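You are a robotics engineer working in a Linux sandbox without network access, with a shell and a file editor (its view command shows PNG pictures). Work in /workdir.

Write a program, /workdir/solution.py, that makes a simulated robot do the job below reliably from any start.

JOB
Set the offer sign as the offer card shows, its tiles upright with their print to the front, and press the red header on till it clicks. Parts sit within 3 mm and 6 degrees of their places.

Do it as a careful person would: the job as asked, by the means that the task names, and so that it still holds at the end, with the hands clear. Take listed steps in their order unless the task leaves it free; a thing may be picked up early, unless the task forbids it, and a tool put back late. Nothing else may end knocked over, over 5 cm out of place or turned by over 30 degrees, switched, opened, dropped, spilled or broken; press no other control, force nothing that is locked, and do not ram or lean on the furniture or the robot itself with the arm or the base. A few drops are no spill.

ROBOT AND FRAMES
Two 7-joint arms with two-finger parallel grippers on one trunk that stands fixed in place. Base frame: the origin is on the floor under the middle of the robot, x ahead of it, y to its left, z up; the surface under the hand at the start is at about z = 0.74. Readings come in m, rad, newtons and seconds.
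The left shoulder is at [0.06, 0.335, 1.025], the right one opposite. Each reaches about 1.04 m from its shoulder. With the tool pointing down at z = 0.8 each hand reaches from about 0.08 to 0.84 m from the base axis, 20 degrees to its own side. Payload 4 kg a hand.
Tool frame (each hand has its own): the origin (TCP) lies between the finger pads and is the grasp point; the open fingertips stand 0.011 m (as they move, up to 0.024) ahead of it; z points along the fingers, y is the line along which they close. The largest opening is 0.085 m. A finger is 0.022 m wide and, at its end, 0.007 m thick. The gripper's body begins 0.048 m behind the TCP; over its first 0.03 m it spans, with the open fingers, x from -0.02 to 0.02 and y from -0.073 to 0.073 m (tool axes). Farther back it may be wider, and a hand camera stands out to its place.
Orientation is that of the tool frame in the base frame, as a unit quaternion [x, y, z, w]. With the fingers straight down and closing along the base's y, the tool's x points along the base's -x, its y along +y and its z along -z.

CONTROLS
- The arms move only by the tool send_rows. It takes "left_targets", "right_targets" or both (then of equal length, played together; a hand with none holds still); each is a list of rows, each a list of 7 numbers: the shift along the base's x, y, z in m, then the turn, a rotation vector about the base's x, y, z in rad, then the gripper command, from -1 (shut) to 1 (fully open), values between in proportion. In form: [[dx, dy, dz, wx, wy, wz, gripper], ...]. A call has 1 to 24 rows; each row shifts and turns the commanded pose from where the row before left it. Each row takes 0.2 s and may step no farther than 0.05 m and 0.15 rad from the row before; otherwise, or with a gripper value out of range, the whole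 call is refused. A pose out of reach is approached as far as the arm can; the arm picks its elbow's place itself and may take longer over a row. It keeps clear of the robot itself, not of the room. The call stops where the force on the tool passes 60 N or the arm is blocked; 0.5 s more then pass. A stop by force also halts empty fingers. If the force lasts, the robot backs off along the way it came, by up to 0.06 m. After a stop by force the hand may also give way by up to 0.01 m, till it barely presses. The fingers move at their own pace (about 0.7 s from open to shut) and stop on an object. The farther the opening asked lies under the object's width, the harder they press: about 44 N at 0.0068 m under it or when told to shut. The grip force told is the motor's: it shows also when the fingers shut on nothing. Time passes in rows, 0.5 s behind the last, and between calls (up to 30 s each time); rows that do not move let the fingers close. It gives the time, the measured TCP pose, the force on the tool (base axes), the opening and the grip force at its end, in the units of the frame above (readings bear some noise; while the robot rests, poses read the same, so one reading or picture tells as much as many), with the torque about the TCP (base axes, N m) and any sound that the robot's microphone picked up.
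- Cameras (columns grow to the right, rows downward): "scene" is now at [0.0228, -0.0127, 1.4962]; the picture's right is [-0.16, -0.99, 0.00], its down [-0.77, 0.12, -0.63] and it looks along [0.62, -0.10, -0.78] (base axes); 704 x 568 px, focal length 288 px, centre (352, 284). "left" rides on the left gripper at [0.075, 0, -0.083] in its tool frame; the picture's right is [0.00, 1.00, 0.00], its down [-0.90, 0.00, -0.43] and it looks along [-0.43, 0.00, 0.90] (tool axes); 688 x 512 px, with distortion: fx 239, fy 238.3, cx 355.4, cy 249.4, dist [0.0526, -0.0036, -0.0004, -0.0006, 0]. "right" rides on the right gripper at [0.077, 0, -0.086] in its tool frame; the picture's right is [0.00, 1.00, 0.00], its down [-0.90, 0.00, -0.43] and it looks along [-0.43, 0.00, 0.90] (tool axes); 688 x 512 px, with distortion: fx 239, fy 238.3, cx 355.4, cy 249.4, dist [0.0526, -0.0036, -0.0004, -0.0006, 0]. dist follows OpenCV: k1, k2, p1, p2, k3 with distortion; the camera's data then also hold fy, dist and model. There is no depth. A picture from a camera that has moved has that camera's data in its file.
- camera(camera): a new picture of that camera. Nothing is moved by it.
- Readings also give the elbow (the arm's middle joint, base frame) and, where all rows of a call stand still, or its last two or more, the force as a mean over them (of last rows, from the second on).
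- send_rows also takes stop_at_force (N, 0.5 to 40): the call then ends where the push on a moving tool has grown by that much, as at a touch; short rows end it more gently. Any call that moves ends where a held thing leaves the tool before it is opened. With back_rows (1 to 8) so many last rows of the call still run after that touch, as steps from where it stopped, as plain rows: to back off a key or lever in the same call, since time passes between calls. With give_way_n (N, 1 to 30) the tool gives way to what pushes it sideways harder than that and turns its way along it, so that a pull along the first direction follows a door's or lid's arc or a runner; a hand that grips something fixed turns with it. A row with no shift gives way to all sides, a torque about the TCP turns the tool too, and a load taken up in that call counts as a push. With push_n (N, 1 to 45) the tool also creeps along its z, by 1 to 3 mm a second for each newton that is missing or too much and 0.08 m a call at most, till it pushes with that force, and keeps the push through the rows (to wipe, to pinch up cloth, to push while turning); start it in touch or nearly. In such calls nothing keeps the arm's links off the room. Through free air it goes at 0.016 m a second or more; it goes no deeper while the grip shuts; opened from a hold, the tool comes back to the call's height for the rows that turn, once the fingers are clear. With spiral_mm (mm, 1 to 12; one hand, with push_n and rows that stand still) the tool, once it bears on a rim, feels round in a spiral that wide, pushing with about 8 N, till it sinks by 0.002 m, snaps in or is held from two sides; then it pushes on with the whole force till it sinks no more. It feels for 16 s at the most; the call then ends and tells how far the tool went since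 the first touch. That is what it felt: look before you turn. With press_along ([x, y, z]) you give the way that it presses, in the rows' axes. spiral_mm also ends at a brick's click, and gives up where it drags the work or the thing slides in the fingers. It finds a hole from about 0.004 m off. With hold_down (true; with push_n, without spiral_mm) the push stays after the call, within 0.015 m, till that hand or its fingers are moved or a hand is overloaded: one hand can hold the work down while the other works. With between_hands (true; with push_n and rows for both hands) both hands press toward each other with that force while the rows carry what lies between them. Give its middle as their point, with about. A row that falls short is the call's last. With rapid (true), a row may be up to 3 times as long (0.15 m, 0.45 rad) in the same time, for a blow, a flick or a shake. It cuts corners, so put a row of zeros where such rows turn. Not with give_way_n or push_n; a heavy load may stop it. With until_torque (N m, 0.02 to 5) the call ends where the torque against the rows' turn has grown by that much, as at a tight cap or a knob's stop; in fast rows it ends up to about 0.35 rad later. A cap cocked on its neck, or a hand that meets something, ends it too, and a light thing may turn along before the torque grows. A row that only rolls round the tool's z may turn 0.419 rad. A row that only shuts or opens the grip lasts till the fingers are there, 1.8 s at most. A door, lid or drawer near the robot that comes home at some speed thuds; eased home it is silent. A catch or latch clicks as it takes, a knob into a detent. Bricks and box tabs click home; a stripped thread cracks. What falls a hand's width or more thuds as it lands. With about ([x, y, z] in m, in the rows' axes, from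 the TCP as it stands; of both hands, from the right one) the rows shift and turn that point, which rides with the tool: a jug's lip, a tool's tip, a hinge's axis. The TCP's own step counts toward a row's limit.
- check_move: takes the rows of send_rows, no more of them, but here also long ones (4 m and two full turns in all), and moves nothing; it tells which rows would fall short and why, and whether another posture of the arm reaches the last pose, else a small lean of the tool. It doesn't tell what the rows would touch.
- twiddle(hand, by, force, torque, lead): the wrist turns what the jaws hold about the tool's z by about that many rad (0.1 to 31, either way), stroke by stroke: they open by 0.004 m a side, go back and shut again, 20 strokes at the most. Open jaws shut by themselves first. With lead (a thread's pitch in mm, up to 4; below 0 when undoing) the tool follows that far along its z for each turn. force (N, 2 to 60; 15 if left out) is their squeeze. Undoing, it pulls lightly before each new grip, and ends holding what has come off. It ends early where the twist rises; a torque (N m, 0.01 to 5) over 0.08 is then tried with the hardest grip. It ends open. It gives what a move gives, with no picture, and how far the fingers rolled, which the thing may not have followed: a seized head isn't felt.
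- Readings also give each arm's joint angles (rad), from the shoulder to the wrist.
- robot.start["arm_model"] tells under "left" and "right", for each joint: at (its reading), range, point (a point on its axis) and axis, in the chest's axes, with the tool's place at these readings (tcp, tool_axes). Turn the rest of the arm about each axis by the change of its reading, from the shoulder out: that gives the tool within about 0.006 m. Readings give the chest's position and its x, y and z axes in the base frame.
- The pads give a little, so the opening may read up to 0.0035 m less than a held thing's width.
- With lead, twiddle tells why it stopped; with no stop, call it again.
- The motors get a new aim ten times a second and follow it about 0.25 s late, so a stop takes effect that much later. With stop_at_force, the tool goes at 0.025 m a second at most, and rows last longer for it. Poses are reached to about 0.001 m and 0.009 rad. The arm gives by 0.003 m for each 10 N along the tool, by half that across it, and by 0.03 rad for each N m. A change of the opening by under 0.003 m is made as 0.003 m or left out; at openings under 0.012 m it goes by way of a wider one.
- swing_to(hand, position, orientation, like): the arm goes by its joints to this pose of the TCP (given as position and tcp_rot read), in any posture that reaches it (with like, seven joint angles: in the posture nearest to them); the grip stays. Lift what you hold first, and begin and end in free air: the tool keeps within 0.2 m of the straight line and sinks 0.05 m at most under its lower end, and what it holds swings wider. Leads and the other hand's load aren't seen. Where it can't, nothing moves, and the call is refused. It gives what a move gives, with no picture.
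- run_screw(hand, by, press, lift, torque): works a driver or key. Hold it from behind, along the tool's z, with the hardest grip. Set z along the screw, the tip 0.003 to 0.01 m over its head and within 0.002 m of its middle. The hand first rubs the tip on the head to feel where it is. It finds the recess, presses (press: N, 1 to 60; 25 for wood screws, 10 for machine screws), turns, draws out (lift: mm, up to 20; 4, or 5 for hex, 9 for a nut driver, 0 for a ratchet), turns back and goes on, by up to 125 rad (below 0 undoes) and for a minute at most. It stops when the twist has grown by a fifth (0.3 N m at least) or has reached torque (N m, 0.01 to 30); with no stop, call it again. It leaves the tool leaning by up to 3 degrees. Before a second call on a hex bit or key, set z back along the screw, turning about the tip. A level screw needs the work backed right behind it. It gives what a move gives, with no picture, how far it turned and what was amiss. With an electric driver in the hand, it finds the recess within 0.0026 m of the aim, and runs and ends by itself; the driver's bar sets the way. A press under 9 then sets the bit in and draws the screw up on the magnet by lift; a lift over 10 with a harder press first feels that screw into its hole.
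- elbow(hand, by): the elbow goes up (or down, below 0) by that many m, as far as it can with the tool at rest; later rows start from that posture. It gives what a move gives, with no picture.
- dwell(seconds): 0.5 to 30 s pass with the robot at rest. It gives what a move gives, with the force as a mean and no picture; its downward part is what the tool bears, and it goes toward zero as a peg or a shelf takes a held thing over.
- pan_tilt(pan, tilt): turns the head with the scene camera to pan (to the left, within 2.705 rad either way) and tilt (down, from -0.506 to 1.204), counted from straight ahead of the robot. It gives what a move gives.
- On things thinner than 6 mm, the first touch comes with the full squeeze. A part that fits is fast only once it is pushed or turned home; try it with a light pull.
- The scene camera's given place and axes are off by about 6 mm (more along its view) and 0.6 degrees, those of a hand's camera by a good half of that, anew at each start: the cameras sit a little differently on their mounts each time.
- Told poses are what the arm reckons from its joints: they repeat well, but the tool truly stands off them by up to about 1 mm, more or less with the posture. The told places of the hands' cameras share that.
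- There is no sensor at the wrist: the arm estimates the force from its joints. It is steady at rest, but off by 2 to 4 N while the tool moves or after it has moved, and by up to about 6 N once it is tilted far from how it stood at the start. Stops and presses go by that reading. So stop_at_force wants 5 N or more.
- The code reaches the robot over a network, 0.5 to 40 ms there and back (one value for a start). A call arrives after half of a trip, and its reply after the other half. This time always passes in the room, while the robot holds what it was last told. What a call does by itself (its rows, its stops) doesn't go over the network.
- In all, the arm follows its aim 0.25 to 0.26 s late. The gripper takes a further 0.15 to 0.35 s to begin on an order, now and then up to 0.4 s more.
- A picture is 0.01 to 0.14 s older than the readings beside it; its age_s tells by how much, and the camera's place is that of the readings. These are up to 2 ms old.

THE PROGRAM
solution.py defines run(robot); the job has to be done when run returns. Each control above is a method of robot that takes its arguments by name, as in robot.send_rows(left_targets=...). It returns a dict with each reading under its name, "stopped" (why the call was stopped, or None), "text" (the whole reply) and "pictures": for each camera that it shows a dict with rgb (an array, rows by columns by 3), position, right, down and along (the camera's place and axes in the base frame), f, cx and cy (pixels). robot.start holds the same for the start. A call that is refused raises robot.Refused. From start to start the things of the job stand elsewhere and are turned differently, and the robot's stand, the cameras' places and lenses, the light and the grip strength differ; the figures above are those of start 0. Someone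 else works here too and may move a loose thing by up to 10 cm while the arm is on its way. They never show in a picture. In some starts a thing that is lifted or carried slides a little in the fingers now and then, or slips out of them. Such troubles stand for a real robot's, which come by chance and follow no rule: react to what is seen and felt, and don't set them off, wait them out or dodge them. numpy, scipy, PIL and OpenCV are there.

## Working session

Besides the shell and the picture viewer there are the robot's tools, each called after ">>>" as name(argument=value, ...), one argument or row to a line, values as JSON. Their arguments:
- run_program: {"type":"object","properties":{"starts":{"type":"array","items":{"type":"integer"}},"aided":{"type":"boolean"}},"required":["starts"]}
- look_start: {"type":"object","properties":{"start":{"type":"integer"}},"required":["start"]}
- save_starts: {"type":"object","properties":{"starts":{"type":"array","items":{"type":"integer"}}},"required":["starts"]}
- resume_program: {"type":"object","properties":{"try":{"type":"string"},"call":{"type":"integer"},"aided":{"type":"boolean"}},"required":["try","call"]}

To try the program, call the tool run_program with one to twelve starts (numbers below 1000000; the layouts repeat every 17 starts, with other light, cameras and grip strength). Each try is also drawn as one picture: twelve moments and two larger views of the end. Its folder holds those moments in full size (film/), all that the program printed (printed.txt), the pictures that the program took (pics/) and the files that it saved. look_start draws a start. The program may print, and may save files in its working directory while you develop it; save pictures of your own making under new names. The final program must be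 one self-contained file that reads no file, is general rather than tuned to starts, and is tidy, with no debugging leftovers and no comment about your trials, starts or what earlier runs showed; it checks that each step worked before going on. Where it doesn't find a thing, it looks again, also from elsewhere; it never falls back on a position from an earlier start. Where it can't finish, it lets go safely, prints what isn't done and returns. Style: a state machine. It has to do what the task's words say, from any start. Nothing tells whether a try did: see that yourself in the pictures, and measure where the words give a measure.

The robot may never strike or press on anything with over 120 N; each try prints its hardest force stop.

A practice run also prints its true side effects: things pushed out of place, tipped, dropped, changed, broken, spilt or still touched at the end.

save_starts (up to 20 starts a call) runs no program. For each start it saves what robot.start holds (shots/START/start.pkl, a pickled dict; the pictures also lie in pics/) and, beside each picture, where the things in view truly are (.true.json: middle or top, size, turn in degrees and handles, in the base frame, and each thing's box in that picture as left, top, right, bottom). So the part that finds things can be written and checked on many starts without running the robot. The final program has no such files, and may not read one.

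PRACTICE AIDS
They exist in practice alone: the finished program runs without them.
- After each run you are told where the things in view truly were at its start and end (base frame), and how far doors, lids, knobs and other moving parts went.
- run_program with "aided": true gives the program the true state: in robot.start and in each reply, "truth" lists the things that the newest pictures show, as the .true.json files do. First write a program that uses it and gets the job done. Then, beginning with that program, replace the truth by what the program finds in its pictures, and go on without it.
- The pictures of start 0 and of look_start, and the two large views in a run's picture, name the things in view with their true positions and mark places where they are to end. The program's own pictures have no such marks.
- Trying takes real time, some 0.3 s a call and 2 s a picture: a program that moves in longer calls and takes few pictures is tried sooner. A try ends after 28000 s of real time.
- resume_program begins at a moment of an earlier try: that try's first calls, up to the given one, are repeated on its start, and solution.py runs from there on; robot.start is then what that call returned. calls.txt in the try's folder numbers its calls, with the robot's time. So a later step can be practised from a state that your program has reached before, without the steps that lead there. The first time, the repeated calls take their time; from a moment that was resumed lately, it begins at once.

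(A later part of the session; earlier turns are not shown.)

View /workdir/runs/052_start411/film.png

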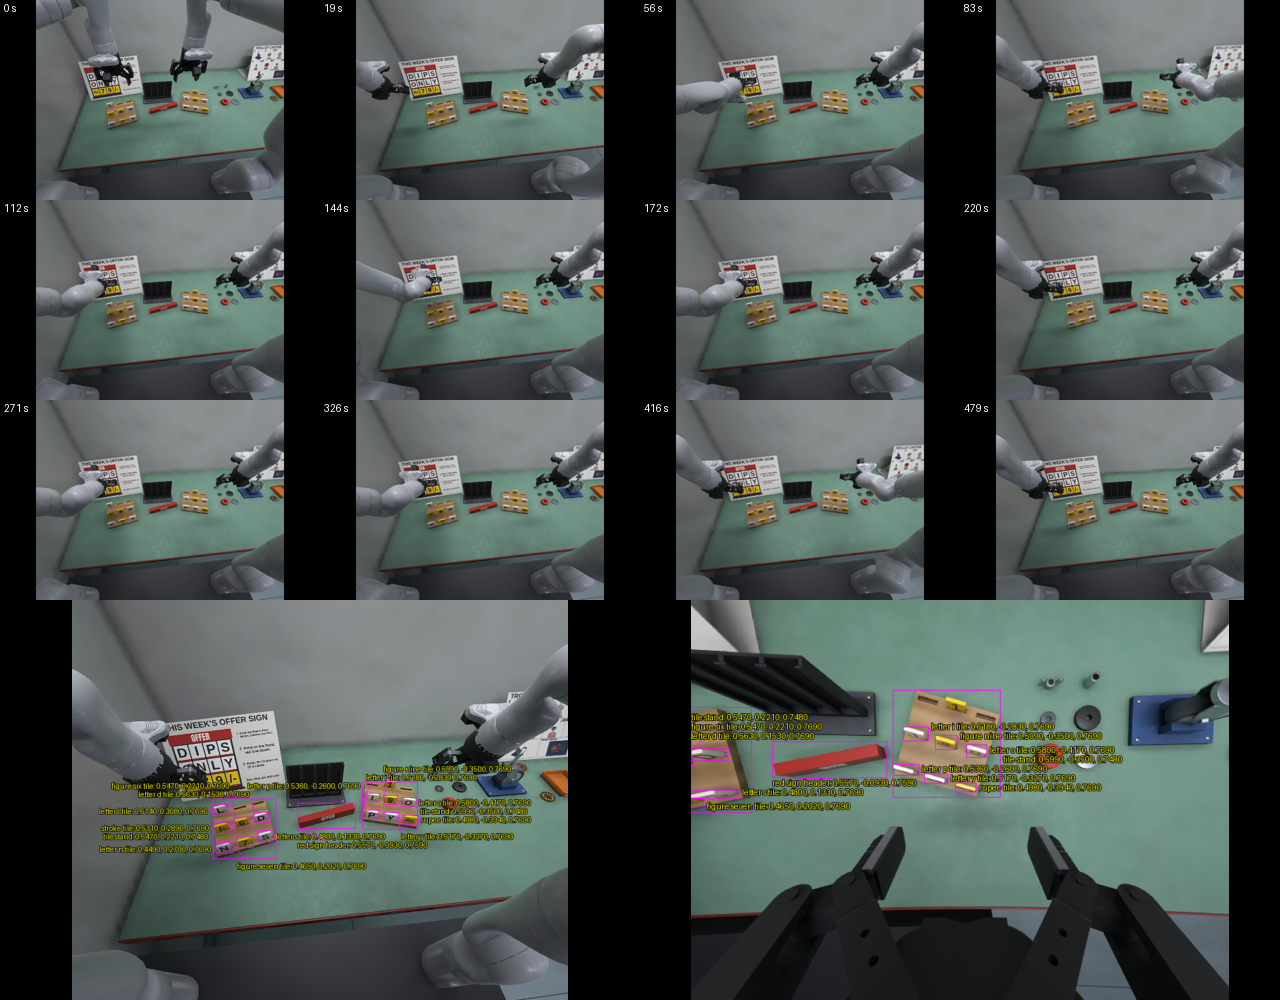

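```bash
cd /workdir && wc -l src/*.py && cat dev/build.py && sed -n 1,480p solution.py
```

```text
  335 src/p1.py
  334 src/p2.py
  273 src/p3.py
  796 src/p4.py
 1738 total
import sys,glob,pickle,base64,zlib,os
# usage: build.py final | dev [extra.py] [resume=runs/X/sNNN_state.pkl[:state]]
s=''.join(open(f).read() for f in sorted(glob.glob('/workdir/src/p*.py')))
if sys.argv[1]!='final':
    s+=open('/workdir/dev/hook.py').read()
    for a in sys.argv[2:]:
        if a.startswith('resume='):
            f,_,st=a[7:].partition(':'); name,d=pickle.load(open(f,'rb')); n=int(os.path.basename(f)[1:].split('_')[0])
            s+='\nRESUME=%r\n'%base64.b64encode(zlib.compress(pickle.dumps((n,st or name,d)))).decode(); print('resume at call',n,st or name)
        else: s+='\n'+open(a).read()
compile(s,'solution.py','exec'); open('/workdir/solution.py','w').write(s); print(len(s.split('\n')),'lines')
"""Sets the offer sign as the offer card shows and presses the red header on.

A pose is a 4 x 4 matrix in the base frame. A thing's own x points from its front to its back, its y to the
left as one faces its front, and its z up.
"""
import collections
import contextlib
import copy
import functools
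import itertools
import math

import cv2
import numpy as np
from scipy import ndimage
from scipy.optimize import linear_sum_assignment, linprog
from scipy.spatial.transform import Rotation

TABLE = 0.74
HANDS = ("left", "right")
SIDES, OTHER = {"left": 1, "right": -1}, {"left": "right", "right": "left"}
QUARTERS = np.arange(4) * math.pi / 2


# ---------------------------------------------------------------- poses

def placed(position, rotation=np.eye(3)):
    pose = np.eye(4)
    pose[:3, :3], pose[:3, 3] = rotation, position
    return pose


def shift(x=0.0, y=0.0, z=0.0):
    return placed((x, y, z))


def turn(axis, angle):
    i, j = {"x": (1, 2), "y": (2, 0), "z": (0, 1)}[axis]
    pose = np.eye(4)
    pose[i, i] = pose[j, j] = math.cos(angle)
    pose[j, i], pose[i, j] = math.sin(angle), -math.sin(angle)
    return pose


def stepped(steps):
    """The pose or poses of (shift, rotation vector)."""
    steps = np.asarray(steps, float)
    poses = np.zeros(steps.shape[:-1] + (4, 4))
    poses[..., :3, :3] = Rotation.from_rotvec(steps[..., 3:]).as_matrix()
    poses[..., :3, 3], poses[..., 3, 3] = steps[..., :3], 1
    return poses


def apply(pose, points):
    return points @ np.swapaxes(pose[..., :3, :3], -1, -2) + pose[..., None, :3, 3]


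def raised(pose, by):
    return shift(z=by) @ pose


def heading(pose):
    return math.atan2(-pose[0, 1], pose[1, 1])


def apart(one, other):
    """The distance and the angle between two poses."""
    return (np.linalg.norm(one[:3, 3] - other[:3, 3]),
            Rotation.from_matrix(one[:3, :3].T @ other[:3, :3]).magnitude())


def slid(pose, seen):
    """A pose shifted and turned on the level to where its thing is seen."""
    angle = Rotation.from_matrix(seen[:3, :3] @ pose[:3, :3].T).as_rotvec()[2]
    return placed((*seen[:2, 3], pose[2, 3]), (turn("z", angle) @ pose)[:3, :3])


def crossing(starts, through):
    """The point nearest to lines, each from a start through a point."""
    ways = unit(through - starts)
    across = np.eye(3) - 0.999 * ways[:, :, None] * ways[:, None]
    return np.linalg.solve(across.sum(0), (across @ through[:, :, None]).sum(0)[:, 0])


def grid(*axes):
    return np.stack(np.meshgrid(*axes, indexing="ij"), -1).reshape(-1, len(axes)).astype(float)


def unit(vectors):
    return vectors / np.maximum(np.linalg.norm(vectors, axis=-1, keepdims=True), 1e-12)


def ramp(value, low, high):
    return np.clip((value - low) / (high - low), 0, 1)


inv = np.linalg.inv


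# ---------------------------------------------------------------- pictures

class View:
    """A picture, its camera's pose, and how much each pixel looks like each of the job's materials."""

    def __init__(self, picture, pose):
        self.picture, self.pose = picture, pose
        self.image = picture["rgb"].astype(np.float32)
        self.free = np.pad(np.ones_like(self.image[4:-4, 4:-4, 0]), 4)
        logs = np.log(cv2.GaussianBlur(self.image, (0, 0), 0.6) + 8)
        tone = np.dstack([logs[..., 0] - logs[..., 1], logs[..., 1] - logs[..., 2], logs.mean(2)])
        spots = self.project(grid(np.arange(0.3, 0.95, 0.02), np.arange(-0.6, 0.45, 0.02), [TABLE]))
        table = self.read(tone, spots[self.sees(spots)])
        red, yellow, light = np.moveaxis(tone - np.median(table[table[:, 0] <= np.median(table[:, 0])], 0), 2, 0)
        plain = ramp(red, 0.08, 0.2) * ramp(red, 0.8, 0.6) * ramp(light, -0.9, -0.55)
        washed_out = ramp(self.image[..., :2].min(2), 240, 253)
        self.like = {
            "dark": ramp(light, -0.1, -0.7) * ramp(red, 0.8, 0.55) * ramp(yellow, 0.6, 0.3),
            "black": ramp(light, -0.3, -1.1) * ramp(red, 0.9, 0.7),
            "red": ramp(red, 0.5, 0.85),
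            "wood": plain * ramp(yellow, 0.0, 0.12),
            "white": plain * ramp(yellow, 0.14, 0.02) * ramp(light, -0.7, -0.35),
            "yellow": ramp(yellow + 0.35 * washed_out, 0.4, 0.7) * ramp(red, 1.0, 0.8),
        }
        glaring = plain * ramp(red - 0.25 * yellow, 0.34, 0.29)
        self.like["tile"] = (np.max([self.like["white"], self.like["yellow"], glaring], 0)
                             * ramp(light + 0.5 * yellow, -0.25, -0.05))

    @staticmethod
    def told(picture):
        """Where the robot says that the picture's camera is."""
        axes = np.column_stack([picture["right"], picture["down"], picture["along"]])
        return placed(picture["position"], Rotation.from_matrix(axes).as_matrix())

    @staticmethod
    def read(layer, pixels):
        """A layer's values at pixels, which come as a list or as a table."""
        shape = pixels.shape[:-1] + layer.shape[2:]
        if not pixels.size:
            return np.zeros(shape)
        table = np.clip(pixels, -9, 9999).reshape(len(pixels), -1, 2).astype(np.float32)
        return cv2.remap(layer, table, None, cv2.INTER_LINEAR, borderMode=cv2.BORDER_REPLICATE).reshape(shape)

    def without(self, bodies):
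        """The same view less the parts that bodies, each given by its corners, take up."""
        view = copy.copy(self)
        view.free = self.free.copy()
        for corners in bodies:
            hull = cv2.convexHull(np.clip(self.project(corners), -3000, 3000).astype(np.int32))
            cv2.fillConvexPoly(view.free, hull, 0)
        return view

    def whole(self):
        """The same view with no part of it left out."""
        view = copy.copy(self)
        view.free = np.pad(np.ones_like(self.free)[4:-4, 4:-4], 4)
        return view

    def project(self, points):
        seen = (points - self.pose[:3, 3]) @ self.pose[:3, :3]
        depth = np.maximum(seen[..., 2], 1e-3)
        x, y = seen[..., 0] / depth, seen[..., 1] / depth
        k1, k2, p1, p2, k3 = self.picture.get("dist", [0] * 5)
        r = np.minimum(x * x + y * y, 6)
        gain = 1 + r * (k1 + r * (k2 + r * k3))
        x, y = x * gain + 2 * p1 * x * y + p2 * (r + 2 * x * x), y * gain + p1 * (r + 2 * y * y) + 2 * p2 * x * y
        lens = self.picture
        return np.stack([lens["f"] * x + lens["cx"], lens.get("fy", lens["f"]) * y + lens["cy"]], -1)

    def sees(self, pixels):
        return self.read(self.free, pixels) > 0.99

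    def ending(self, material, inner, outer):
        """How clearly a material ends between inner and outer pixels; "any" is whatever isn't black."""
        if material != "any":
            return self.read(self.like[material], inner) - self.read(self.like[material], outer)
        jump = np.linalg.norm(self.read(self.image, inner) - self.read(self.image, outer), axis=-1)
        return np.sqrt(ramp(jump, 5, 120)) * ramp(self.read(self.like["black"], inner), 1.0, 0.6)

    def edges(self, pixels, normals, material, reach):
        """For each pixel, how far along its normal the material ends, and how clearly."""
        offsets = np.arange(-reach - 2, reach + 2.01, 0.25)
        lines = pixels[:, None] + offsets[:, None] * normals[:, None]
        aside = normals[:, None, ::-1] * [-1, 1]
        colour = np.mean([self.read(self.image, lines + k * aside) for k in (-1, 0, 1)], 0)
        slope = np.linalg.norm(ndimage.gaussian_filter1d(colour, 2.5, axis=1, order=1), axis=2)
        ends = ramp(self.ending(material, lines[:, :-16], lines[:, 16:]), 0.05, 0.4)
        before, here, after = slope[:, 7:-9], slope[:, 8:-8], slope[:, 9:-7]
        clear = (here >= before) * (here > after) * ramp(here, 0.3, 1.5) * ends
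        offsets = offsets[8:-8]
        best = np.argmax(clear * np.sqrt(here) * np.exp(-(offsets / reach) ** 2), 1)
        pick = np.arange(len(pixels)), best
        between = (before - after)[pick] / np.minimum((before - 2 * here + after)[pick], -1e-6)
        return offsets[best] + 0.125 * np.clip(between, -1, 1), clear[pick]


# ---------------------------------------------------------------- shapes, and fitting them to pictures

class Outline:
    """Edges that stand out against the background from wherever they are seen, the material to their right."""

    def __init__(self, edges):
        self.edges = np.array(edges, float)

    def samples(self, view, pose):
        """Points along the outline and the way it runs there, in the shape's own axes."""
        ends = view.project(apply(pose, self.edges.reshape(-1, 3))).reshape(-1, 2, 2)
        counts = np.clip(np.linalg.norm(ends[:, 1] - ends[:, 0], axis=1) / 3, 0, 40).astype(int)
        shares = np.concatenate([(np.arange(count) + 1) / (count + 1) for count in counts])
        first, last = np.repeat(self.edges, counts, 0).transpose(1, 0, 2)
        return first + shares[:, None] * (last - first), unit(last - first)


class Solid(Outline):
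    """Boxes, each given by its spans along x, y and z."""

    def __init__(self, *boxes):
        self.boxes = np.sort(np.array(boxes, float), 2)
        self.corners = np.array([grid(*box) for box in self.boxes])
        pairs = [(a, a + bit) for a in range(8) for bit in (1, 2, 4) if not a & bit]
        super().__init__(self.corners[:, pairs].reshape(-1, 2, 3))
        self.points = np.linspace(self.edges[:, 0], self.edges[:, 1], 9).reshape(-1, 3)
        self.size = np.ptp(self.points, axis=0)

    def distance(self, points):
        """About how far the nearest of some points is from the boxes; below 0 if it is inside."""
        points = points[:, None]
        return np.maximum(self.boxes[..., 0] - points, points - self.boxes[..., 1]).max(2).min()

    def pierced(self, eye, points):
        way = (points - eye)[:, None, :, None] + 1e-12
        depths = (self.boxes - eye[:, None]) / way
        return (depths.min(3).max(2) < depths.max(3).min(2)).any(1)

    def samples(self, view, pose):
        points, along = super().samples(view, pose)
        eye = (inv(pose) @ view.pose)[:3, 3]
        aside = 5e-5 * unit(np.cross(along, points - eye))
        left, right = self.pierced(eye, points + aside), self.pierced(eye, points - aside)
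        return points[left != right], np.where(left[:, None], -along, along)[left != right]


class Block(Solid):
    """One box about the origin. Beside its outline, the edges between its seen faces count, and marks on its front."""

    def __init__(self, box, *marks):
        super().__init__(box)
        self.marks = [Outline([mark]) for mark in marks]

    def samples(self, view, pose):
        points, along = Outline.samples(self, view, pose)
        eye = (inv(pose) @ view.pose)[:3, 3]
        inner = (np.isclose(np.abs(points), self.size / 2) & (points * (eye - points) > 0)).sum(1) == 2
        parts = [super().samples(view, pose), (points[inner], along[inner])]
        parts += [mark.samples(view, pose) for mark in self.marks if facing(view, pose) > 0.25]
        return [np.vstack(part) for part in zip(*parts)]


def facing(view, pose):
    """How squarely a picture shows a thing's front, from 1 down to -1 for its back."""
    return -unit((inv(pose) @ view.pose)[:3, 3])[0]


def traced(view, shape, pose):
    """The seen part of a shape's outline: its points, their pixels and the outward normals there."""
    points, along = shape.samples(view, pose)
    pixels = view.project(apply(pose, points))
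    normals = unit(view.project(apply(pose, points + 1e-4 * along)) - pixels)[:, ::-1] * [1, -1]
    seen = view.sees(pixels)
    return points[seen], pixels[seen], normals[seen]


def probes(view, shape, pose, margin):
    """Pairs of points that lie so many pixels inside and outside a shape's outline."""
    points, along = shape.samples(view, pose)
    sight = points - (inv(pose) @ view.pose)[:3, 3]
    aside = unit(np.cross(along, sight)) * np.linalg.norm(sight, axis=1, keepdims=True) * margin / view.picture["f"]
    return np.array([points - aside, points + aside])[:, ::max(1, len(points) // 70)]


def contrast(view, material, pairs, poses):
    """For each pose, how much more the inner probes look like the material than the outer ones."""
    scores = []
    for some in np.array_split(poses, 1 + len(poses) // 2000):
        inner, outer = (view.project(apply(some, points)) for points in pairs)
        seen = view.sees(inner) & view.sees(outer)
        scores.append((view.ending(material, inner, outer) * seen).sum(1) / np.maximum(seen.sum(1), 0.7 * pairs.shape[1]))
    return np.concatenate(scores)


def hunt(views, shape, material, pose, spread, margins=(6, 4, 2.5, 1.5), trials=2500):
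    """The pose, within about the given spread along and about the shape's axes, at which it stands out best."""
    chance, spread = np.random.default_rng(0), np.array(spread, float)
    steps = chance.uniform(-1, 1, (trials, 6)) * spread
    best = np.zeros(6)
    for margin in margins:
        probed = [(view, probes(view, shape, pose @ stepped(best), margin)) for view in views]
        scores = [contrast(view, material, pairs, pose @ stepped(steps)) for view, pairs in probed if pairs.size]
        if not scores:
            break
        steps = steps[np.argsort(-sum(scores))[:20]]
        best = steps[0]
        scatter = 0.5 * steps.std(0) + 0.02 * spread
        steps = np.vstack([steps, (steps + chance.normal(size=(trials // 70, 20, 6)) * scatter).reshape(-1, 6)])
        steps = np.clip(steps, -spread, spread)
    return pose @ stepped(best)


def fit(views, shape, material, pose, slack, start=None, reaches=(4, 2.5, 1.5)):
    """Moves a shape, expected within the slack of a pose, onto its outline in pictures.

    Gives the pose and the share of the outline that was found there."""
    slack, change = np.array(slack, float) + 1e-7, inv(pose) @ (pose if start is None else start)
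    step = np.r_[change[:3, 3], Rotation.from_matrix(change[:3, :3]).as_rotvec()] / slack
    for reach in reaches:
        marks = []
        for view in views:
            points, pixels, normals = traced(view, shape, pose @ stepped(step * slack))
            if len(points) >= 12:
                offsets, weights = view.edges(pixels, normals, material, reach)
                marks.append((view, points, pixels + offsets[:, None] * normals, normals, weights))
        if not marks:
            return pose, 0.0
        weights = np.concatenate([mark[4] for mark in marks])

        def misses(step):
            trial = pose @ stepped(step * slack)
            return np.concatenate([((view.project(apply(trial, points)) - found) * normals).sum(1)
                                   for view, points, found, normals, _ in marks])

        for _ in range(6):
            miss = misses(step)
            slopes = np.array([misses(step + 0.01 * axis) - miss for axis in np.eye(6)]) / 0.01
            trust = 2 * weights / (1 + (3 * miss / reach) ** 2)
            step = step - np.linalg.solve(slopes * trust @ slopes.T + np.eye(6), slopes @ (trust * miss) + step)
    return pose @ stepped(step * slack), float(np.mean((weights > 0.2) & (np.abs(misses(step)) < 1)))


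# ---------------------------------------------------------------- the things of the job

TILE_SIZE = np.array([0.008, 0.044, 0.046])
HEADER_SIZE = np.array([0.026, 0.220, 0.038])
HEADER_SKIRT = 0.008
FRAME_TOP, FRAME_SILL, FRAME_PITCH, PLATE = 0.1745, 0.022, 0.0511, 0.0063
ROWS, COLUMNS = 3, 4

TILE = Solid([(-0.004, 0.004), (-0.0216, 0.0216), (-0.023, 0.023)])
PLAIN_TILE = Block(*TILE.boxes)
MARKED_TILE = Block(*TILE.boxes, [(-0.004, -0.0216, -0.019), (-0.004, 0.0216, -0.019)])
TILE_FACE = Solid([(-0.004, -0.0035), (-0.0215, 0.0215), (-0.0215, 0.0215)])
TILE_EDGE = Solid([(-0.004, 0.004), (-0.0216, 0.0216), (0.0225, 0.023)])
STANDING_TILE = Solid([(-0.004, 0.004), (-0.0216, 0.0216), (-0.0135, 0.023)])
HEADER = Solid(np.outer(HEADER_SIZE, (-0.5, 0.5)))
STAND = Solid([(-0.0995, 0.0995), (-0.0995, 0.0995), (0, 0.016)])
CARD = Solid([(-0.07, 0.15), (-0.25, 0.25), (-0.13, 0.15)])
STAND_SLOTS = [shift(x, y, 0.029) for x in (-0.085, 0, 0.085) for y in (0.07, 0, -0.07)]
FRAME = Solid(
    [(-0.0503, 0.0503), (-0.1198, 0.1198), (0, PLATE)],
    [(0.0047, 0.0089), (-0.1056, 0.1056), (0, FRAME_TOP)],
    *([(-0.0083, 0.0089), (side * 0.1012, side * 0.1056), (0, FRAME_TOP)] for side in (-1, 1)),
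    *([(-0.0083, -0.0054), (side * 0.0955, side * 0.1056), (0, FRAME_TOP)] for side in (-1, 1)),
    *([(-0.0083, 0.0089), (y - 0.0018, y + 0.0018), (0, FRAME_TOP)] for y in (-FRAME_PITCH, 0, FRAME_PITCH)),
    *([(-0.0083, -0.0054), (y - 0.0072, y + 0.0072), (0, FRAME_TOP)] for y in (-FRAME_PITCH, 0, FRAME_PITCH)))


def on_table(x, y, angle=0.0):
    return shift(x, y, TABLE) @ turn("z", angle)


def righted(pose):
    """A pose turned about its y by so many quarters that its z points up."""
    return max((pose @ turn("y", angle) for angle in QUARTERS), key=lambda turned: turned[2, 2])


def levelled(pose):
    """The nearest pose that rests squarely on a level surface."""
    return shift(*pose[:3, 3]) @ turn("z", heading(pose)) @ inv(righted(pose)) @ pose


def half_height(pose, shape):
    return np.abs(levelled(pose)[2, :3]) @ shape.size / 2


def in_own_axes(pose, spread):
    """A spread along and about two level axes and the upright one, in the axes of a thing that may lie on its side."""
    return (np.reshape(spread, (2, 3)) @ np.abs(inv(righted(pose)) @ pose)[:3, :3]).ravel()


def place_in_frame(row, column):
    """The middle of a tile in the frame's axes; row 0 is the bottom one, column 0 the left one."""
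    return shift(-0.0007, ((COLUMNS - 1) / 2 - column) * FRAME_PITCH, FRAME_SILL + (row + 0.5) * TILE_SIZE[2])


def sweep(view, shape, material, middle, spread, count=1):
    """The places on the table, within a spread (x, y, turn) of a middle, where a shape stands out best."""
    spans = [np.arange(-reach, reach + step / 2, step) for reach, step in zip(spread, (0.015, 0.015, 0.13))]
    poses = stepped(grid(spans[0] + middle[0, 3], spans[1] + middle[1, 3], [TABLE], [0], [0], spans[2] + heading(middle)))
    margin = 0.013 * view.picture["f"] / np.linalg.norm(view.pose[:3, 3] - middle[:3, 3])
    scores = contrast(view, material, probes(view, shape, middle, margin), poses)
    found = []
    while len(found) < count and scores.max() > 0.3:
        best = poses[scores.argmax()]
        found.append(hunt([view], shape, material, best, (0.02, 0.02, 0, 0, 0, 0.13), (margin, margin / 2, 1.5)))
        scores[np.linalg.norm(poses[:, :2, 3] - best[:2, 3], axis=1) < 0.19] = 0
    return found


def measure(view, shape, material, guess):
    """The exact pose of a thing that rests close to a guess, or None if the picture doesn't show it there."""
    pose, share = fit([view], shape, material, guess, in_own_axes(guess, (0.005, 0.005, 0.0015, 0.005, 0.005, 0.03)))
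    return pose if share > 0.45 else None


def find_frame(view, expected):
    """The exact pose of the frame, and how well it shows; as its edges lie close together, it is sought from near and far."""
    slack, reaches = (0.003, 0.003, 0.001, 0.002, 0.0025, 0.005), (6, 4, 2.5, 1.5)
    fits = [fit([view], FRAME, "dark", expected, slack, reaches=reaches[first:]) for first in range(3)]
    return max(fits, key=lambda seen: seen[1])


def find_standing_tile(view, expected):
    """The exact pose of a tile that stands, perhaps crookedly, about where expected, or None; and how well it shows."""
    pose, share = fit([view], STANDING_TILE, "any", expected, (0.002, 0.002, 0.0005, 0.003, 0.003, 0.01), reaches=(5, 3, 2, 1.5))
    if share > 0.4:
        return pose, share
    start = hunt([view], STANDING_TILE, "any", raised(expected, 0.003), (0.002, 0.01, 0.004, 0.3, 0.1, 0.05), (4, 3, 2, 1.5))
    pose, share = fit([view], STANDING_TILE, "any", start, (0.001, 0.001, 0.001, 0.03, 0.02, 0.01), reaches=(2.5, 1.5))
    return levelled(pose) if share > 0.6 else None, 0.0


def find_held_tile(view, expected, doubted):
    """The exact pose of a tile that the viewing hand holds by its side edges and that may have slid, or None."""
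    view, slack = view.whole(), (0.0015, 0.0003, 0.001, 0.004, 0.02, 0.004)
    share = fit([view], MARKED_TILE, "any", expected, slack, reaches=(3, 2, 1.5))[1]
    if doubted or share < 0.7:
        start = hunt([view], MARKED_TILE, "any", expected, (0.01, 0.001, 0.008, 0, 0.3, 0), (2, 1.5, 1.5, 1), 7000)
        pose, better = fit([view], MARKED_TILE, "any", expected, (0.005, 0.0003, 0.002, 0.004, 0.1, 0.004), start, (2, 1.5))
        if better > max(0.7, share + (0.05 if doubted else 0.18)):
            return pose
    pose, share = fit([view], TILE, "any", expected, slack, reaches=(3, 2, 1.5))
    return pose if share > 0.5 else None


def find_held(view, shape, material, tool, held):
    """The exact pose of a thing that a tool holds about as known, though it may have slid and turned; or None."""
    across = np.abs(held[1, :3])
    slack, spread = np.r_[0.005 - 0.0035 * across, 0.01 + 0.07 * across], np.r_[0.015 - 0.014 * across, 0.4 * across]
    pose, share = fit([view], shape, material, tool @ held, slack, reaches=(8, 4, 2.5, 1.5))
    if share < 0.7:
        fits = (pose, share), fit([view], shape, material, hunt([view], shape, material, tool @ held, spread), slack)
        pose, share = max(fits, key=lambda found: found[1])
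    return pose if share > 0.45 else None


def tile_guesses(views, spots, colour, settle):
    """Rough poses, flat, on edge and leaning, of a tile that pictures show at spots; its faces and edges aren't told apart."""
    for view, spot in zip(views[:2], spots):
        face = hunt([view], TILE_FACE, "tile", spot, (0, 0.012, 0.012, 0.8, 0, 0), (4, 3, 2, 2))
        yield hunt(views, TILE, "tile", settle(TILE, face), (0, 0.006, 0.006, 0.1, 0, 0), (2, 2, 1.5), 700)
    middle = crossing(np.array([view.pose[:3, 3] for view in views]), np.array(spots)[:, :3, 3])
    yield hunt(views, TILE_EDGE, colour, shift(*middle[:2], TABLE + 0.03), (0.02, 0.02, 0.01, 0, 0, 1.6), (3, 2.5, 2, 1.5), 5000)
    angles = np.radians(grid(range(0, 360, 15), range(0, 91, 10), range(-45, 45, 15)))
    poses = np.array([placed(middle, axes) for axes in Rotation.from_euler("ZYX", angles).as_matrix()])
    rim = np.array([(0, y, z) for y, z in grid(range(-2, 3), range(-2, 3)) / 2 if max(abs(y), abs(z)) == 1])
    scores = sum(contrast(view, "tile", np.array([0.016 * rim, 0.03 * rim]), poses) for view in views)
    for pose in poses[np.argsort(-scores)[:40:10]]:
        yield hunt(views, TILE, "tile", pose, (0.01, 0.01, 0.01, 0.4, 0.4, 0.4), (4, 3, 2, 2), 1500)


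def orient_tile(views, pose):
    """Tells a tile's front and bottom by the print and the red line; gives the shape to look for, and its pose.

    Where no red line is seen, the face that shows best is taken for the back unless it has a print."""
    zs, lines = np.arange(-0.032, -0.0095, 0.001), [(0.12, None)]
    band = upright_sheet(-TILE_SIZE[0] / 2, np.linspace(-0.015, 0.015, 11), zs)
    for view in views:
        face = pose if facing(view, pose) > 0 else pose @ turn("z", math.pi)
        if facing(view, face) > 0.3 and read_tile(view, face).inked:
            for turned in (face @ turn("x", angle) for angle in QUARTERS):
                colours = view.read(view.image, view.project(apply(turned, band))) + 8
                red = np.median(np.log(colours[..., 0] / colours[..., 1]), 1)
```

```bash
cd /workdir && sed -n 481,680p solution.py
```

```text
                ridge = red[4:-4] - np.maximum(red[:-8], red[8:])
                lines.append((ridge.max(), turned @ shift(z=(zs[4 + ridge.argmax()] + 0.021) / 2)))
    marked = max(lines, key=lambda line: line[0])[1]
    if marked is not None:
        return MARKED_TILE, marked
    view = max(views, key=lambda view: abs(facing(view, pose)))
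    face = pose if facing(view, pose) > 0 else pose @ turn("z", math.pi)
    return PLAIN_TILE, face if read_tile(view, face).inked else face @ turn("z", math.pi)


def measure_loose_tile(views, spots, colour, settle):
    """The shape and the exact pose of a tile that rests in any way where pictures show it, and how well it shows."""
    found = []
    for guess in tile_guesses(views, spots, colour, settle):
        shape, guess = orient_tile(views, guess)
        guess = hunt(views, shape, "any", guess, (0.004, 0.004, 0.004, 0.15, 0.15, 0.15), (2, 1.5, 1), 1500)
        pose, share = fit(views, shape, "any", guess, (0.003, 0.002, 0.002, 0.1, 0.1, 0.1), reaches=(2.5, 1.5))
        if apart(pose, settle(TILE, pose))[1] < 0.35:
            slack = (0.001, 0.002, 0.002, 0.04, 0.005, 0.005)
            flat, good = fit(views, shape, "any", settle(TILE, pose), slack, reaches=(3, 2, 1.5))
            if good > share - 0.2:
                pose, share = settle(TILE, flat), max(good, share)
        found.append((shape, pose, share))
    return max(found, key=lambda seen: seen[2])


def has_colour(views, pose, colour):
    """Whether a tile's upper side, which is lit best, is bright and of a colour. Glare may hide yellow, and feign white."""
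    up, spans, shares = np.abs(pose[2, :3]).argmax(), list(np.outer((0.002, 0.018, 0.018), np.linspace(-1, 1, 9))), []
    spans[up] = [np.sign(pose[2, up]) * TILE_SIZE[up] / 2]
    for view in views:
        pixels = view.project(apply(pose, grid(*spans)))
        seen = view.sees(pixels)
        shares.append(view.read(np.minimum(view.like[colour], view.like["tile"]), pixels) @ seen / max(1, seen.sum()))
    return max(shares) > 0.4 if colour == "yellow" else np.median(shares) > 0.7


def shows_tile(view, pose, colour):
    """Whether the face of a tile of a colour is to be seen at a pose."""
    face = grid([-TILE_SIZE[0] / 2], np.linspace(-0.013, 0.013, 9), np.linspace(-0.016, 0.016, 9))
    return view.read(view.like[colour], view.project(apply(pose, face))).mean() > 0.3


def measure_header(view, bar, settle):
    """The exact pose of the header, standing or lying, where a red bar is seen; or None."""
    fits = []
    for roll in QUARTERS[:2]:
        guess = bar @ turn("y", roll)
        for reach in (0.015, 0.008):
            guess = hunt([view], HEADER, "red", settle(HEADER, guess), in_own_axes(guess, (reach, reach, 0, 0, 0, 4 * reach)))
        fits.append(fit([view], HEADER, "red", guess, in_own_axes(guess, (0.005, 0.005, 0.0015, 0.02, 0.02, 0.03))))
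    pose, share = max(fits, key=lambda found: found[1])
    return pose if share > 0.45 else None


def orient_header(view, pose):
    """Tells the header's top from its open side by the lettering, which sits nearer the top; None if that isn't seen."""
    side = -facing(view, pose)
    ys, zs = np.arange(-0.08, 0.081, 0.002), np.arange(-0.016, 0.0161, 0.001)
    pixels = view.project(apply(pose, upright_sheet(np.sign(side) * HEADER_SIZE[0] / 2, ys, zs)))
    colours = view.read(view.image, pixels) + 8
    pale = colours[..., 1] / colours[..., 0]
    ink = np.maximum(0, pale[:, np.abs(ys) < 0.022].mean(1) - pale[:, np.abs(ys) > 0.04].mean(1) - 0.05)
    offset = ink @ zs / (ink.sum() + 1e-6)
    if abs(side) < 0.35 or ink.max() < 0.08 or abs(offset) < 0.0015 or not view.sees(pixels).all():
        return None
    return pose if offset > 0 else pose @ turn("y", math.pi)


def patches(view, material, height, middle, reach):
    """The patches of a material as seen from above, were they at that height: (pose, length, width) of each."""
    step = 0.002
    xs, ys = (middle[axis, 3] + np.arange(-reach[axis], reach[axis], step) for axis in (0, 1))
    pixels = view.project(grid(xs, ys, [height]).reshape(len(xs), len(ys), 3))
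    mask = (view.read(view.like[material], pixels) > 0.5) & view.sees(pixels)
    labels, count = ndimage.label(ndimage.binary_opening(ndimage.binary_closing(mask, iterations=2), iterations=2))
    found = []
    for label in range(1, count + 1):
        cells = np.argwhere(labels == label)
        if len(cells) > 60:
            centre, sides, angle = cv2.minAreaRect((cells * step + (xs[0], ys[0])).astype(np.float32))
            across = math.radians(angle + 90 * (sides[0] > sides[1]))
            across = (across + math.pi / 2) % math.pi - math.pi / 2
            found.append((shift(*centre, height) @ turn("z", across), max(sides), min(sides)))
    return found


def find_bars(view, middle, reach):
    """Where red bars of the header's size lie, the nearest to the middle first."""
    bars = [pose for pose, length, width in patches(view, "red", TABLE + 0.02, middle, reach)
            if 0.19 < length < 0.28 and 0.02 < width < 0.075]
    return sorted(bars, key=lambda pose: apart(pose, middle)[0])


# ---------------------------------------------------------------- reading prints

class Print:
    """The colour of a tile's face and the ink on it, at about a pixel to the millimetre."""

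    def __init__(self, pixels, colour, inside=True):
        green = pixels[..., 1] + 1
        ink = inside * (1 - green / ndimage.grey_closing(green, 13))
        self.colour, self.inked = colour, ink.max() > 0.25
        self.ink = ramp(ink, 0.2 * ink.max(), 0.85 * ink.max() + 1e-6).astype(np.float32)

    def likeness(self, other):
        """From 0 to 1: how well the two prints cover each other at the best size and shift."""
        if not (self.inked and other.inked) or self.colour != other.colour:
            return 0.0
        field, best = unit(np.pad(other.ink, 18).ravel()).reshape(np.add(other.ink.shape, 36)), 0.0
        for size, stretch in itertools.product(np.arange(0.8, 1.21, 0.05), (0.8, 0.87, 0.94, 1.0, 1.08)):
            ink = cv2.resize(self.ink, None, fx=size * stretch, fy=size)
            best = max(best, cv2.matchTemplate(field, ink, cv2.TM_CCORR).max() / np.linalg.norm(ink))
        return float(best)


def upright_sheet(x, ys, zs):
    """Points of an upright plane, laid out as the rows and columns of a picture."""
    return grid([x], ys, zs).reshape(len(ys), len(zs), 3).transpose(1, 0, 2)


def read_tile(view, pose):
    face = upright_sheet(-TILE_SIZE[0] / 2, np.arange(0.018, -0.0181, -0.001), np.arange(0.02, -0.0141, -0.001))
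    pixels = view.project(apply(pose, face))
    colours = view.read(view.image, pixels)
    colours /= np.percentile(colours, 85, axis=1, keepdims=True) / 200 + 1e-3
    return Print(colours, "yellow" if view.read(view.like["yellow"], pixels).mean() > 0.3 else "white")


def read_stand(view, stand):
    """What each slot of a stand shows, and which slots are filled. The clearest tiles tell where all are in this picture."""
    slots, offsets = [stand @ slot for slot in STAND_SLOTS], []
    for slot, colour in itertools.product(slots, ("white", "yellow")):
        start = hunt([view], STANDING_TILE, colour, slot, (0.01, 0.01, 0, 0, 0, 0.02), (3, 2, 1.5), 500)
        pose, share = fit([view], STANDING_TILE, colour, slot, (0.01, 0.01, 0.0005, 0.005, 0.005, 0.02), start, (2.5, 1.5))
        if share > 0.4:
            offsets.append(pose[:3, 3] - slot[:3, 3])
    slots = (shift(*np.median(offsets, 0)) if offsets else shift()) @ np.array(slots)
    shares = [fit([view], STANDING_TILE, "any", slot, (0.001, 0.001, 0.0005, 0.003, 0.003, 0.01), reaches=(2, 1.5))[1]
              for slot in slots]
    return [read_tile(view, slot) for slot in slots], np.flatnonzero(np.array(shares) > 0.51)


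def read_card(view, middle):
    """The prints of the sign drawn on a card that stands near a point, by (row, column), or None."""
    x, y, z = middle - view.pose[:3, 3]
    sheet = shift(*middle) @ turn("z", math.atan2(y, x)) @ turn("y", math.atan2(-z, math.hypot(x, y)))
    pixels = view.project(apply(sheet, upright_sheet(0, np.arange(0.4, -0.4, -0.001), np.arange(0.3, -0.3, -0.001))))
    colours, yellow = view.read(view.image, pixels), view.read(view.like["yellow"], pixels)
    green = colours[..., 1] * view.sees(pixels)
    for level in (0.7, 0.8, 0.6):
        labels, _ = ndimage.label(ndimage.binary_opening(green > level * ndimage.maximum_filter(green, 21), iterations=1))
        cells = []
        for label, box in enumerate(ndimage.find_objects(labels), 1):
            mask = labels[box] == label
            if 22 < min(mask.shape) and max(mask.shape) < 100:
                hull = cv2.convexHull(np.argwhere(mask)[:, ::-1].astype(np.int32))
                inside = cv2.fillConvexPoly(np.zeros(mask.shape, np.uint8), hull, 1) > 0
                if inside.mean() > 0.55 and mask.sum() < 0.97 * inside.sum():
                    cells.append((np.argwhere(inside).mean(0)[::-1] + (box[1].start, box[0].start), box, inside))
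        usual = np.median([inside.sum() for _, _, inside in cells] or [0])
        cells = [cell for cell in cells if cell[2].sum() > 0.4 * usual]
        for seed in cells if len(cells) >= ROWS * COLUMNS else ():
            near = sorted(cells, key=lambda cell: np.linalg.norm(cell[0] - seed[0]))[:ROWS * COLUMNS]
            prints = read_cells(near, colours, yellow)
            if prints:
                return prints
    return None


def read_cells(cells, colours, yellow):
    """The prints of bright cells by (row, column), or None unless they stand in the sign's rows and columns."""
    cells = sorted(cells, key=lambda cell: -cell[0][1])
    cells = [cell for row in range(ROWS)
             for cell in sorted(cells[row * COLUMNS:(row + 1) * COLUMNS], key=lambda cell: cell[0][0])]
    places = list(itertools.product(range(ROWS), range(COLUMNS)))
    lattice, centres = np.array(places, float)[:, ::-1] * (1, -1), np.array([cell[0] for cell in cells])
    warp = cv2.findHomography(lattice, centres)[0]
    if warp is None or np.abs(cv2.perspectiveTransform(lattice[None], warp)[0] - centres).max() > 5:
        return None
    prints = {}
    for place, spot, (_, box, inside) in zip(places, lattice, cells):
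        square = grid(np.linspace(-0.5, 0.5, 48), np.linspace(-0.5, 0.5, 48))[:, ::-1] + spot
        pixels = cv2.perspectiveTransform(square[None], warp).reshape(48, 48, 2)
        core = np.zeros(yellow.shape, np.float32)
        core[box] = ndimage.binary_erosion(inside, iterations=3)
        colour = "yellow" if yellow[box][inside].mean() > 0.3 else "white"
        prints[place] = Print(View.read(colours, pixels), colour, View.read(core, pixels) > 0.5)
    return prints


# ---------------------------------------------------------------- the arms

FULL_GAP, FINGER_WIDTH = 0.085, 0.022
CLEAR_HEIGHT = TABLE + 0.25
UPRIGHT = turn("x", math.pi)
SHOULDERS = {"left": np.array([0.06, 0.33, 1.025]), "right": np.array([0.06, -0.33, 1.025])}
JOINT_SIGNS = {"left": np.array([-1, 1, 1, 1, 1, 1, 1]), "right": np.array([1, 1, -1, 1, -1, 1, -1])}
JOINT_LIMITS = np.array([3.05, 2.2, 3.05, 2.53, 3.05, 2.04, 3.05])
UPPER_ARM, FOREARM, WRIST_TO_TOOL = 0.4208, 0.3144, 0.3095
```

```bash
cd /workdir && sed -n 1,260p src/p4.py
```

```text
# ---------------------------------------------------------------- the job

PLACES = list(itertools.product(range(ROWS), range(COLUMNS)))
TILE_OPENING, LEEWAY = 0.062, 0.014
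TILE_TILTS = 22, 26, 30, 33, 46, 52
MATERIALS = {PLAIN_TILE: "any", MARKED_TILE: "any", HEADER: "red"}
NUDGES = [(0, 0), (1, 0), (-1, 0), (0, 1), (0, -1), (2, 0), (-2, 0), (-1, -1), (1, 1), (-1, 1), (1, -1)]


class Unfinished(Exception):
    """The job can't go on."""


def tile_grip(tilt):
    """The tool in a tile's axes, holding its side edges near the top."""
    return shift(z=0.017) @ leaning(tilt) @ shift(z=-0.01)


def header_grip(side, tilt, along):
    """The tool in the header's axes, holding its faces and leaning over one end."""
    return shift(0, side * along, 0.011) @ turn("z", -side * math.pi / 2) @ leaning(tilt) @ shift(z=-0.003)


def low_grip(shape, axes, tilt=0):
    """The tool in a thing's axes, coming down the z of other axes, the fingertips just over the thing's underside."""
    grip = axes @ shift(z=0.001 - np.abs(axes[:3, 2]) @ shape.size / 2) @ leaning(tilt)
    return grip @ shift(FINGER_WIDTH / 2 * np.sign(tilt), 0, -fingertips(grip_width(shape, grip)))


def grip_width(shape, grip):
    return round(np.abs(grip[:3, 1]) @ shape.size, 3)


class Job:
    """The state machine: each state is a method that does one step, checks it and gives the next state."""

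    def __init__(self, robot):
        self.robot = robot
        self.arms = {hand: Arm(robot, hand) for hand in HANDS}
        self.arm = None
        self.frame, self.frames, self.stands, self.header = None, {}, {}, None
        self.card, self.card_place, self.sources = None, None, {}
        self.open_places = list(PLACES)
        self.standing = set()
        self.dropped, self.dropped_shape, self.dropped_read = None, None, False
        self.shape, self.held, self.final_grip, self.pressed = None, None, None, False
        self.visits, self.chance = collections.Counter(), np.random.default_rng(0)

    # ------------------------------------------------------------ getting about and looking

    def park(self, arm):
        pose = shift(0.45, arm.middle + 0.34 * SIDES[arm.hand], 1.08) @ leaning(25)
        if apart(arm.aim, pose)[0] > 0.01:
            arm.travel(pose)

    def use(self, hand):
        """Gives an arm to work with, once the other one is out of its way."""
        for other in self.arms.values():
            if other.hand != hand:
                self.park(other)
        self.arm = self.arms[hand]
        return self.arm

    def nearest_hand(self, pose):
        return "left" if pose[1, 3] > self.arms["left"].middle / 2 else "right"

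    def glance(self):
        picture = self.robot.camera(camera="scene")["pictures"]["scene"]
        return View(picture, View.told(picture))

    def scene(self):
        """A picture of the whole table with the arms out of the way."""
        for arm in self.arms.values():
            self.park(arm)
        return self.glance()

    def lookouts(self, hand, middle):
        """Pictures of the table round a point, from one place after another."""
        for back, inward, height in ((0.13, 0, 1.05), (0.2, 0.08, 1.1), (0.07, -0.05, 1.13)):
            x, y = np.clip(middle[0, 3] - back, 0.33, 0.65), middle[1, 3] - inward * SIDES[hand]
            self.use(hand).travel(shift(x, y, height) @ leaning(25))
            yield self.arm.look()

    def search(self, hand, shape, material, middle, spread):
        """The exact pose of a thing that is on the table within a spread of a middle, or None."""
        for view in self.lookouts(hand, middle):
            for guess in sweep(view, shape, material, middle, spread):
                pose = measure(view, shape, material, guess)
                if pose is not None:
                    return on_table(*pose[:2, 3], heading(pose))
        return None

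    def spot_header(self, view):
        """Notes where a picture shows the header, which is to be kept clear of till its turn."""
        self.header = next(iter(find_bars(view, self.frame @ shift(-0.15), (0.35, 0.5))), self.header)

    def seen_frame(self, view):
        """The frame as the working hand's picture shows it, and how well; else as that hand last saw it.

        Each arm reckons its pose a little differently, so it goes by what it sees itself. A level hand hides the frame."""
        pose, share = find_frame(view, self.frame)
        if share < 0.45 or self.arm.tool[2, 2] > -0.3:
            return self.frames.get(self.arm.hand, self.frame), 0.0
        self.frames[self.arm.hand] = pose
        return pose, share

    def note_held(self, shape, pose, grip):
        """Notes how a thing that was at a pose sits in the fingers, which have squared and centred it."""
        self.shape, self.held = shape, placed((inv(self.arm.tool) @ pose)[:3, 3] * (1, 0, 1), inv(grip)[:3, :3])

    def check_held(self, view):
        """Makes sure that the working arm still has its thing, and notes how a picture shows it in the fingers."""
        if not self.arm.holds():
            raise Hindered("the held thing is gone")
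        pose = find_held(view, self.shape, MATERIALS[self.shape], self.arm.tool, self.held)
        if pose is not None:
            self.held = inv(self.arm.tool) @ pose

    def view_front(self):
        arm = self.use(self.arm.hand)
        arm.carry(self.frame @ shift(-0.18, 0.04 * SIDES[arm.hand], CLEAR_HEIGHT - TABLE) @ leaning(33))
        return arm.look()

    # ------------------------------------------------------------ room on the table

    def fixtures(self):
        return [(FRAME, self.frame)] + [(STAND, stand) for stand in self.stands.values()]

    def uprights(self):
        """The corners of the frame without its plate."""
        return apply(self.frame, FRAME.corners[1:].reshape(-1, 3))

    def standing_tiles(self):
        return [self.stands[side] @ STAND_SLOTS[slot] for side, slot in self.standing]

    def room(self, points):
        """How far points stay from the frame, the card, the stands, the tiles in them and a header that waits its turn."""
        things = self.fixtures() + [(CARD, self.card_place)] + [(TILE, tile) for tile in self.standing_tiles()]
        things += [(HEADER, self.header)] * bool(self.open_places and self.header is not None)
        return min(shape.distance(apply(inv(pose), points)) for shape, pose in things)

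    def clearance(self, tool, opening):
        """How far the hand at a pose stays from the table and from what is on it."""
        points = apply(tool @ shift(z=-0.002), hand_points(opening))
        return min(self.room(points), points[:, 2].min() - TABLE)

    def crowding(self, shape, pose):
        """The cost of a place for a thing: it is to have room round it, and be near the frame's front and in easy reach."""
        reach = min(math.dist(pose[:2, 3], shoulder[:2]) for shoulder in SHOULDERS.values())
        return (apart(pose, self.frame @ shift(-0.2))[0] + 7 * max(0, reach - 0.72)
                - 10 * min(self.room(apply(pose, shape.points)), 0.07))

    def support(self, points):
        """The heights of what is under points: the frame's plate, a stand or the table."""
        heights = np.zeros(len(points))
        for shape, pose in self.fixtures():
            length, width, height = shape.boxes[0, :, 1]
            heights[(np.abs(apply(inv(pose), points)[:, :2]) < (length, width)).all(1)] = height
        return TABLE + heights

    def settled(self, shape, pose):
        """How a thing seen at a pose rests: with its middle as low as what is under it allows, or level on the frame."""
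        pose = levelled(pose)
        if pose[2, 3] > TABLE + FRAME_TOP / 2:
            return pose
        flat = righted(pose)
        length, width, height = np.abs(inv(flat) @ pose)[:3, :3] @ shape.size / 2
        spots = grid(np.linspace(-1, 1, 15) * (length - 0.002), np.linspace(-1, 1, 25) * (width - 0.002), [1])
        along, across, bottom = linprog((0, 0, 1), -spots, -self.support(apply(flat, spots)), bounds=(None, None)).x
        tipped = flat @ shift(z=bottom - flat[2, 3]) @ turn("x", math.atan(across)) @ turn("y", -math.atan(along))
        return shift(*pose[:2, 3] - (tipped @ shift(z=height))[:2, 3]) @ tipped @ shift(z=height) @ inv(flat) @ pose

    # ------------------------------------------------------------ handling things that lie about

    def shake(self):
        """A chance addition to a plan's cost, so that repeated hindrances bring other plans to the fore."""
        hindrances = max(map(self.attempt, (self.recover, self.drag_tile, self.drag_header)))
        return 2 * np.clip(hindrances, 0, 3) * self.chance.random()

    def ranked(self, plans):
        """The workable plans by their cost, which is their first part."""
        return sorted((plan for plan in plans if plan[0] < UNWORKABLE), key=lambda plan: plan[0] + self.shake())

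    def fits(self, shape, pose, grip):
        tool, width = pose @ grip, grip_width(shape, grip)
        return (self.clearance(tool, width + LEEWAY) > 0.0015 and self.clearance(tool, width) > 0
                and self.clearance(poised(tool), width + LEEWAY) > 0.01)

    def grasp(self, hand, shape, pose, grip):
        """Takes a thing by a grip, measuring its pose again on the way down; tells whether the hand has it."""
        arm, width = self.use(hand), grip_width(shape, grip)
        arm.opening = width + LEEWAY
        arm.travel(poised(pose @ grip), pose @ grip)
        seen = measure(arm.look(), shape, MATERIALS[shape], pose)
        if seen is None:
            return False
        pose = slid(pose, seen)
        if not arm.move(poised(pose @ grip), pose @ grip, pace=0.01, stop_at_force=10):
            arm.move(poised(arm.aim))
            return False
        seen = measure(arm.look(), shape, MATERIALS[shape], pose)
        if arm.take(width):
            self.note_held(shape, pose if seen is None else slid(pose, seen), grip)
        arm.move(raised(arm.aim, 0.01), poised(arm.aim), pace=0.01)
        return arm.holds()

    def drag_plans(self, shape, pose, spots):
        """The ways to set a fingertip on a thing: (cost, hand, tool, the height of the touch)."""
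        for spot, tilt, yaw, spin in itertools.product(spots, (0, 25, 48), range(-180, 180, 15), QUARTERS):
            top = (righted(pose) @ shift(*spot, half_height(pose, shape)))[:3, 3]
            tool = shift(*top) @ turn("z", math.radians(yaw)) @ leaning(tilt) @ turn("z", spin)
            tool = tool @ shift(*np.sign(tool[2, :2].round(3)) * (FINGER_WIDTH / 2, 0.007), -fingertips(0))
            over = raised(tool, 0.015)
            clearance = min(self.clearance(over, 0), self.clearance(poised(over), 0)) if tilt or not spin else 0
            for hand in HANDS if clearance > 0.003 else ():
                cost = 1.5 * any(spot) + abs(math.sin(spin)) + 0.01 / clearance
                yield cost + self.arms[hand].effort(lifted(tool), tool), hand, tool, top[2]

    def drag(self, shape, pose, spots):
        """Draws a thing with a fingertip, set on one of some spots of its upper face, to where there is more room.

        Gives the pose that it should have then."""
        moves = []
        for cost, hand, tool, top in self.ranked(self.drag_plans(shape, pose, spots))[:25]:
            cost += self.shake()
            moves += [(cost + 10 * self.crowding(shape, way @ pose) + self.shake() / 2, hand, tool, top, way)
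                      for way in self.free_ways(self.arms[hand], shape, pose, tool)]
        if not moves:
            raise Unfinished("a part lies where the fingers can't get at it")
        _, hand, tool, top, way = min(moves, key=lambda move: move[0])
        arm = self.use(hand)
        arm.opening = 0
        arm.travel(poised(raised(tool, 0.015)), tool, way @ tool)
        arm.move(raised(tool, 0.02), pace=0.01, stop_at_force=6)
        grounded = raised(tool, self.support(pose[None, :3, 3])[0] - top)
        arm.move(raised(grounded, -0.002), pace=0.004, stop_at_force=6)
        if arm.tool[2, 3] > grounded[2, 3] + 0.002:
            arm.move(way @ arm.aim, pace=0.004, push_n=12, press_along=[0, 0, -1], stop_at_force=20)
        arm.move(raised(arm.tool, 0.01), poised(raised(arm.tool, 0.015)))
        return way @ pose

    def free_ways(self, arm, shape, pose, tool):
        """The level shifts on which neither a thing nor the hand on it comes nearer to anything than it may."""
        least = min(self.room(apply(pose, shape.points)), 0) - 0.002
        yield shift()
        for angle in np.arange(16) * math.pi / 8:
            for length in np.arange(1, 11) * 0.015:
                way = shift(length * math.cos(angle), length * math.sin(angle))
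                if (self.room(apply(way @ pose, shape.points)) < least or self.clearance(raised(way @ tool, 0.005), 0) < 0.003
                        or arm.effort(lifted(way @ tool), way @ tool) > UNWORKABLE):
                    break
                yield way

    def meeting(self, taker, grip, onward):
        """The pose at which the held thing is easiest to take by a grip, from which the tool goes on to onward poses."""
        giver = self.arm
        grips = {giver.hand: inv(self.held), taker.hand: grip}
        opposed = Rotation.align_vectors([(0, 1, 0)], [grips["right"][:3, 2] - grips["left"][:3, 2]])[0].as_matrix()
```

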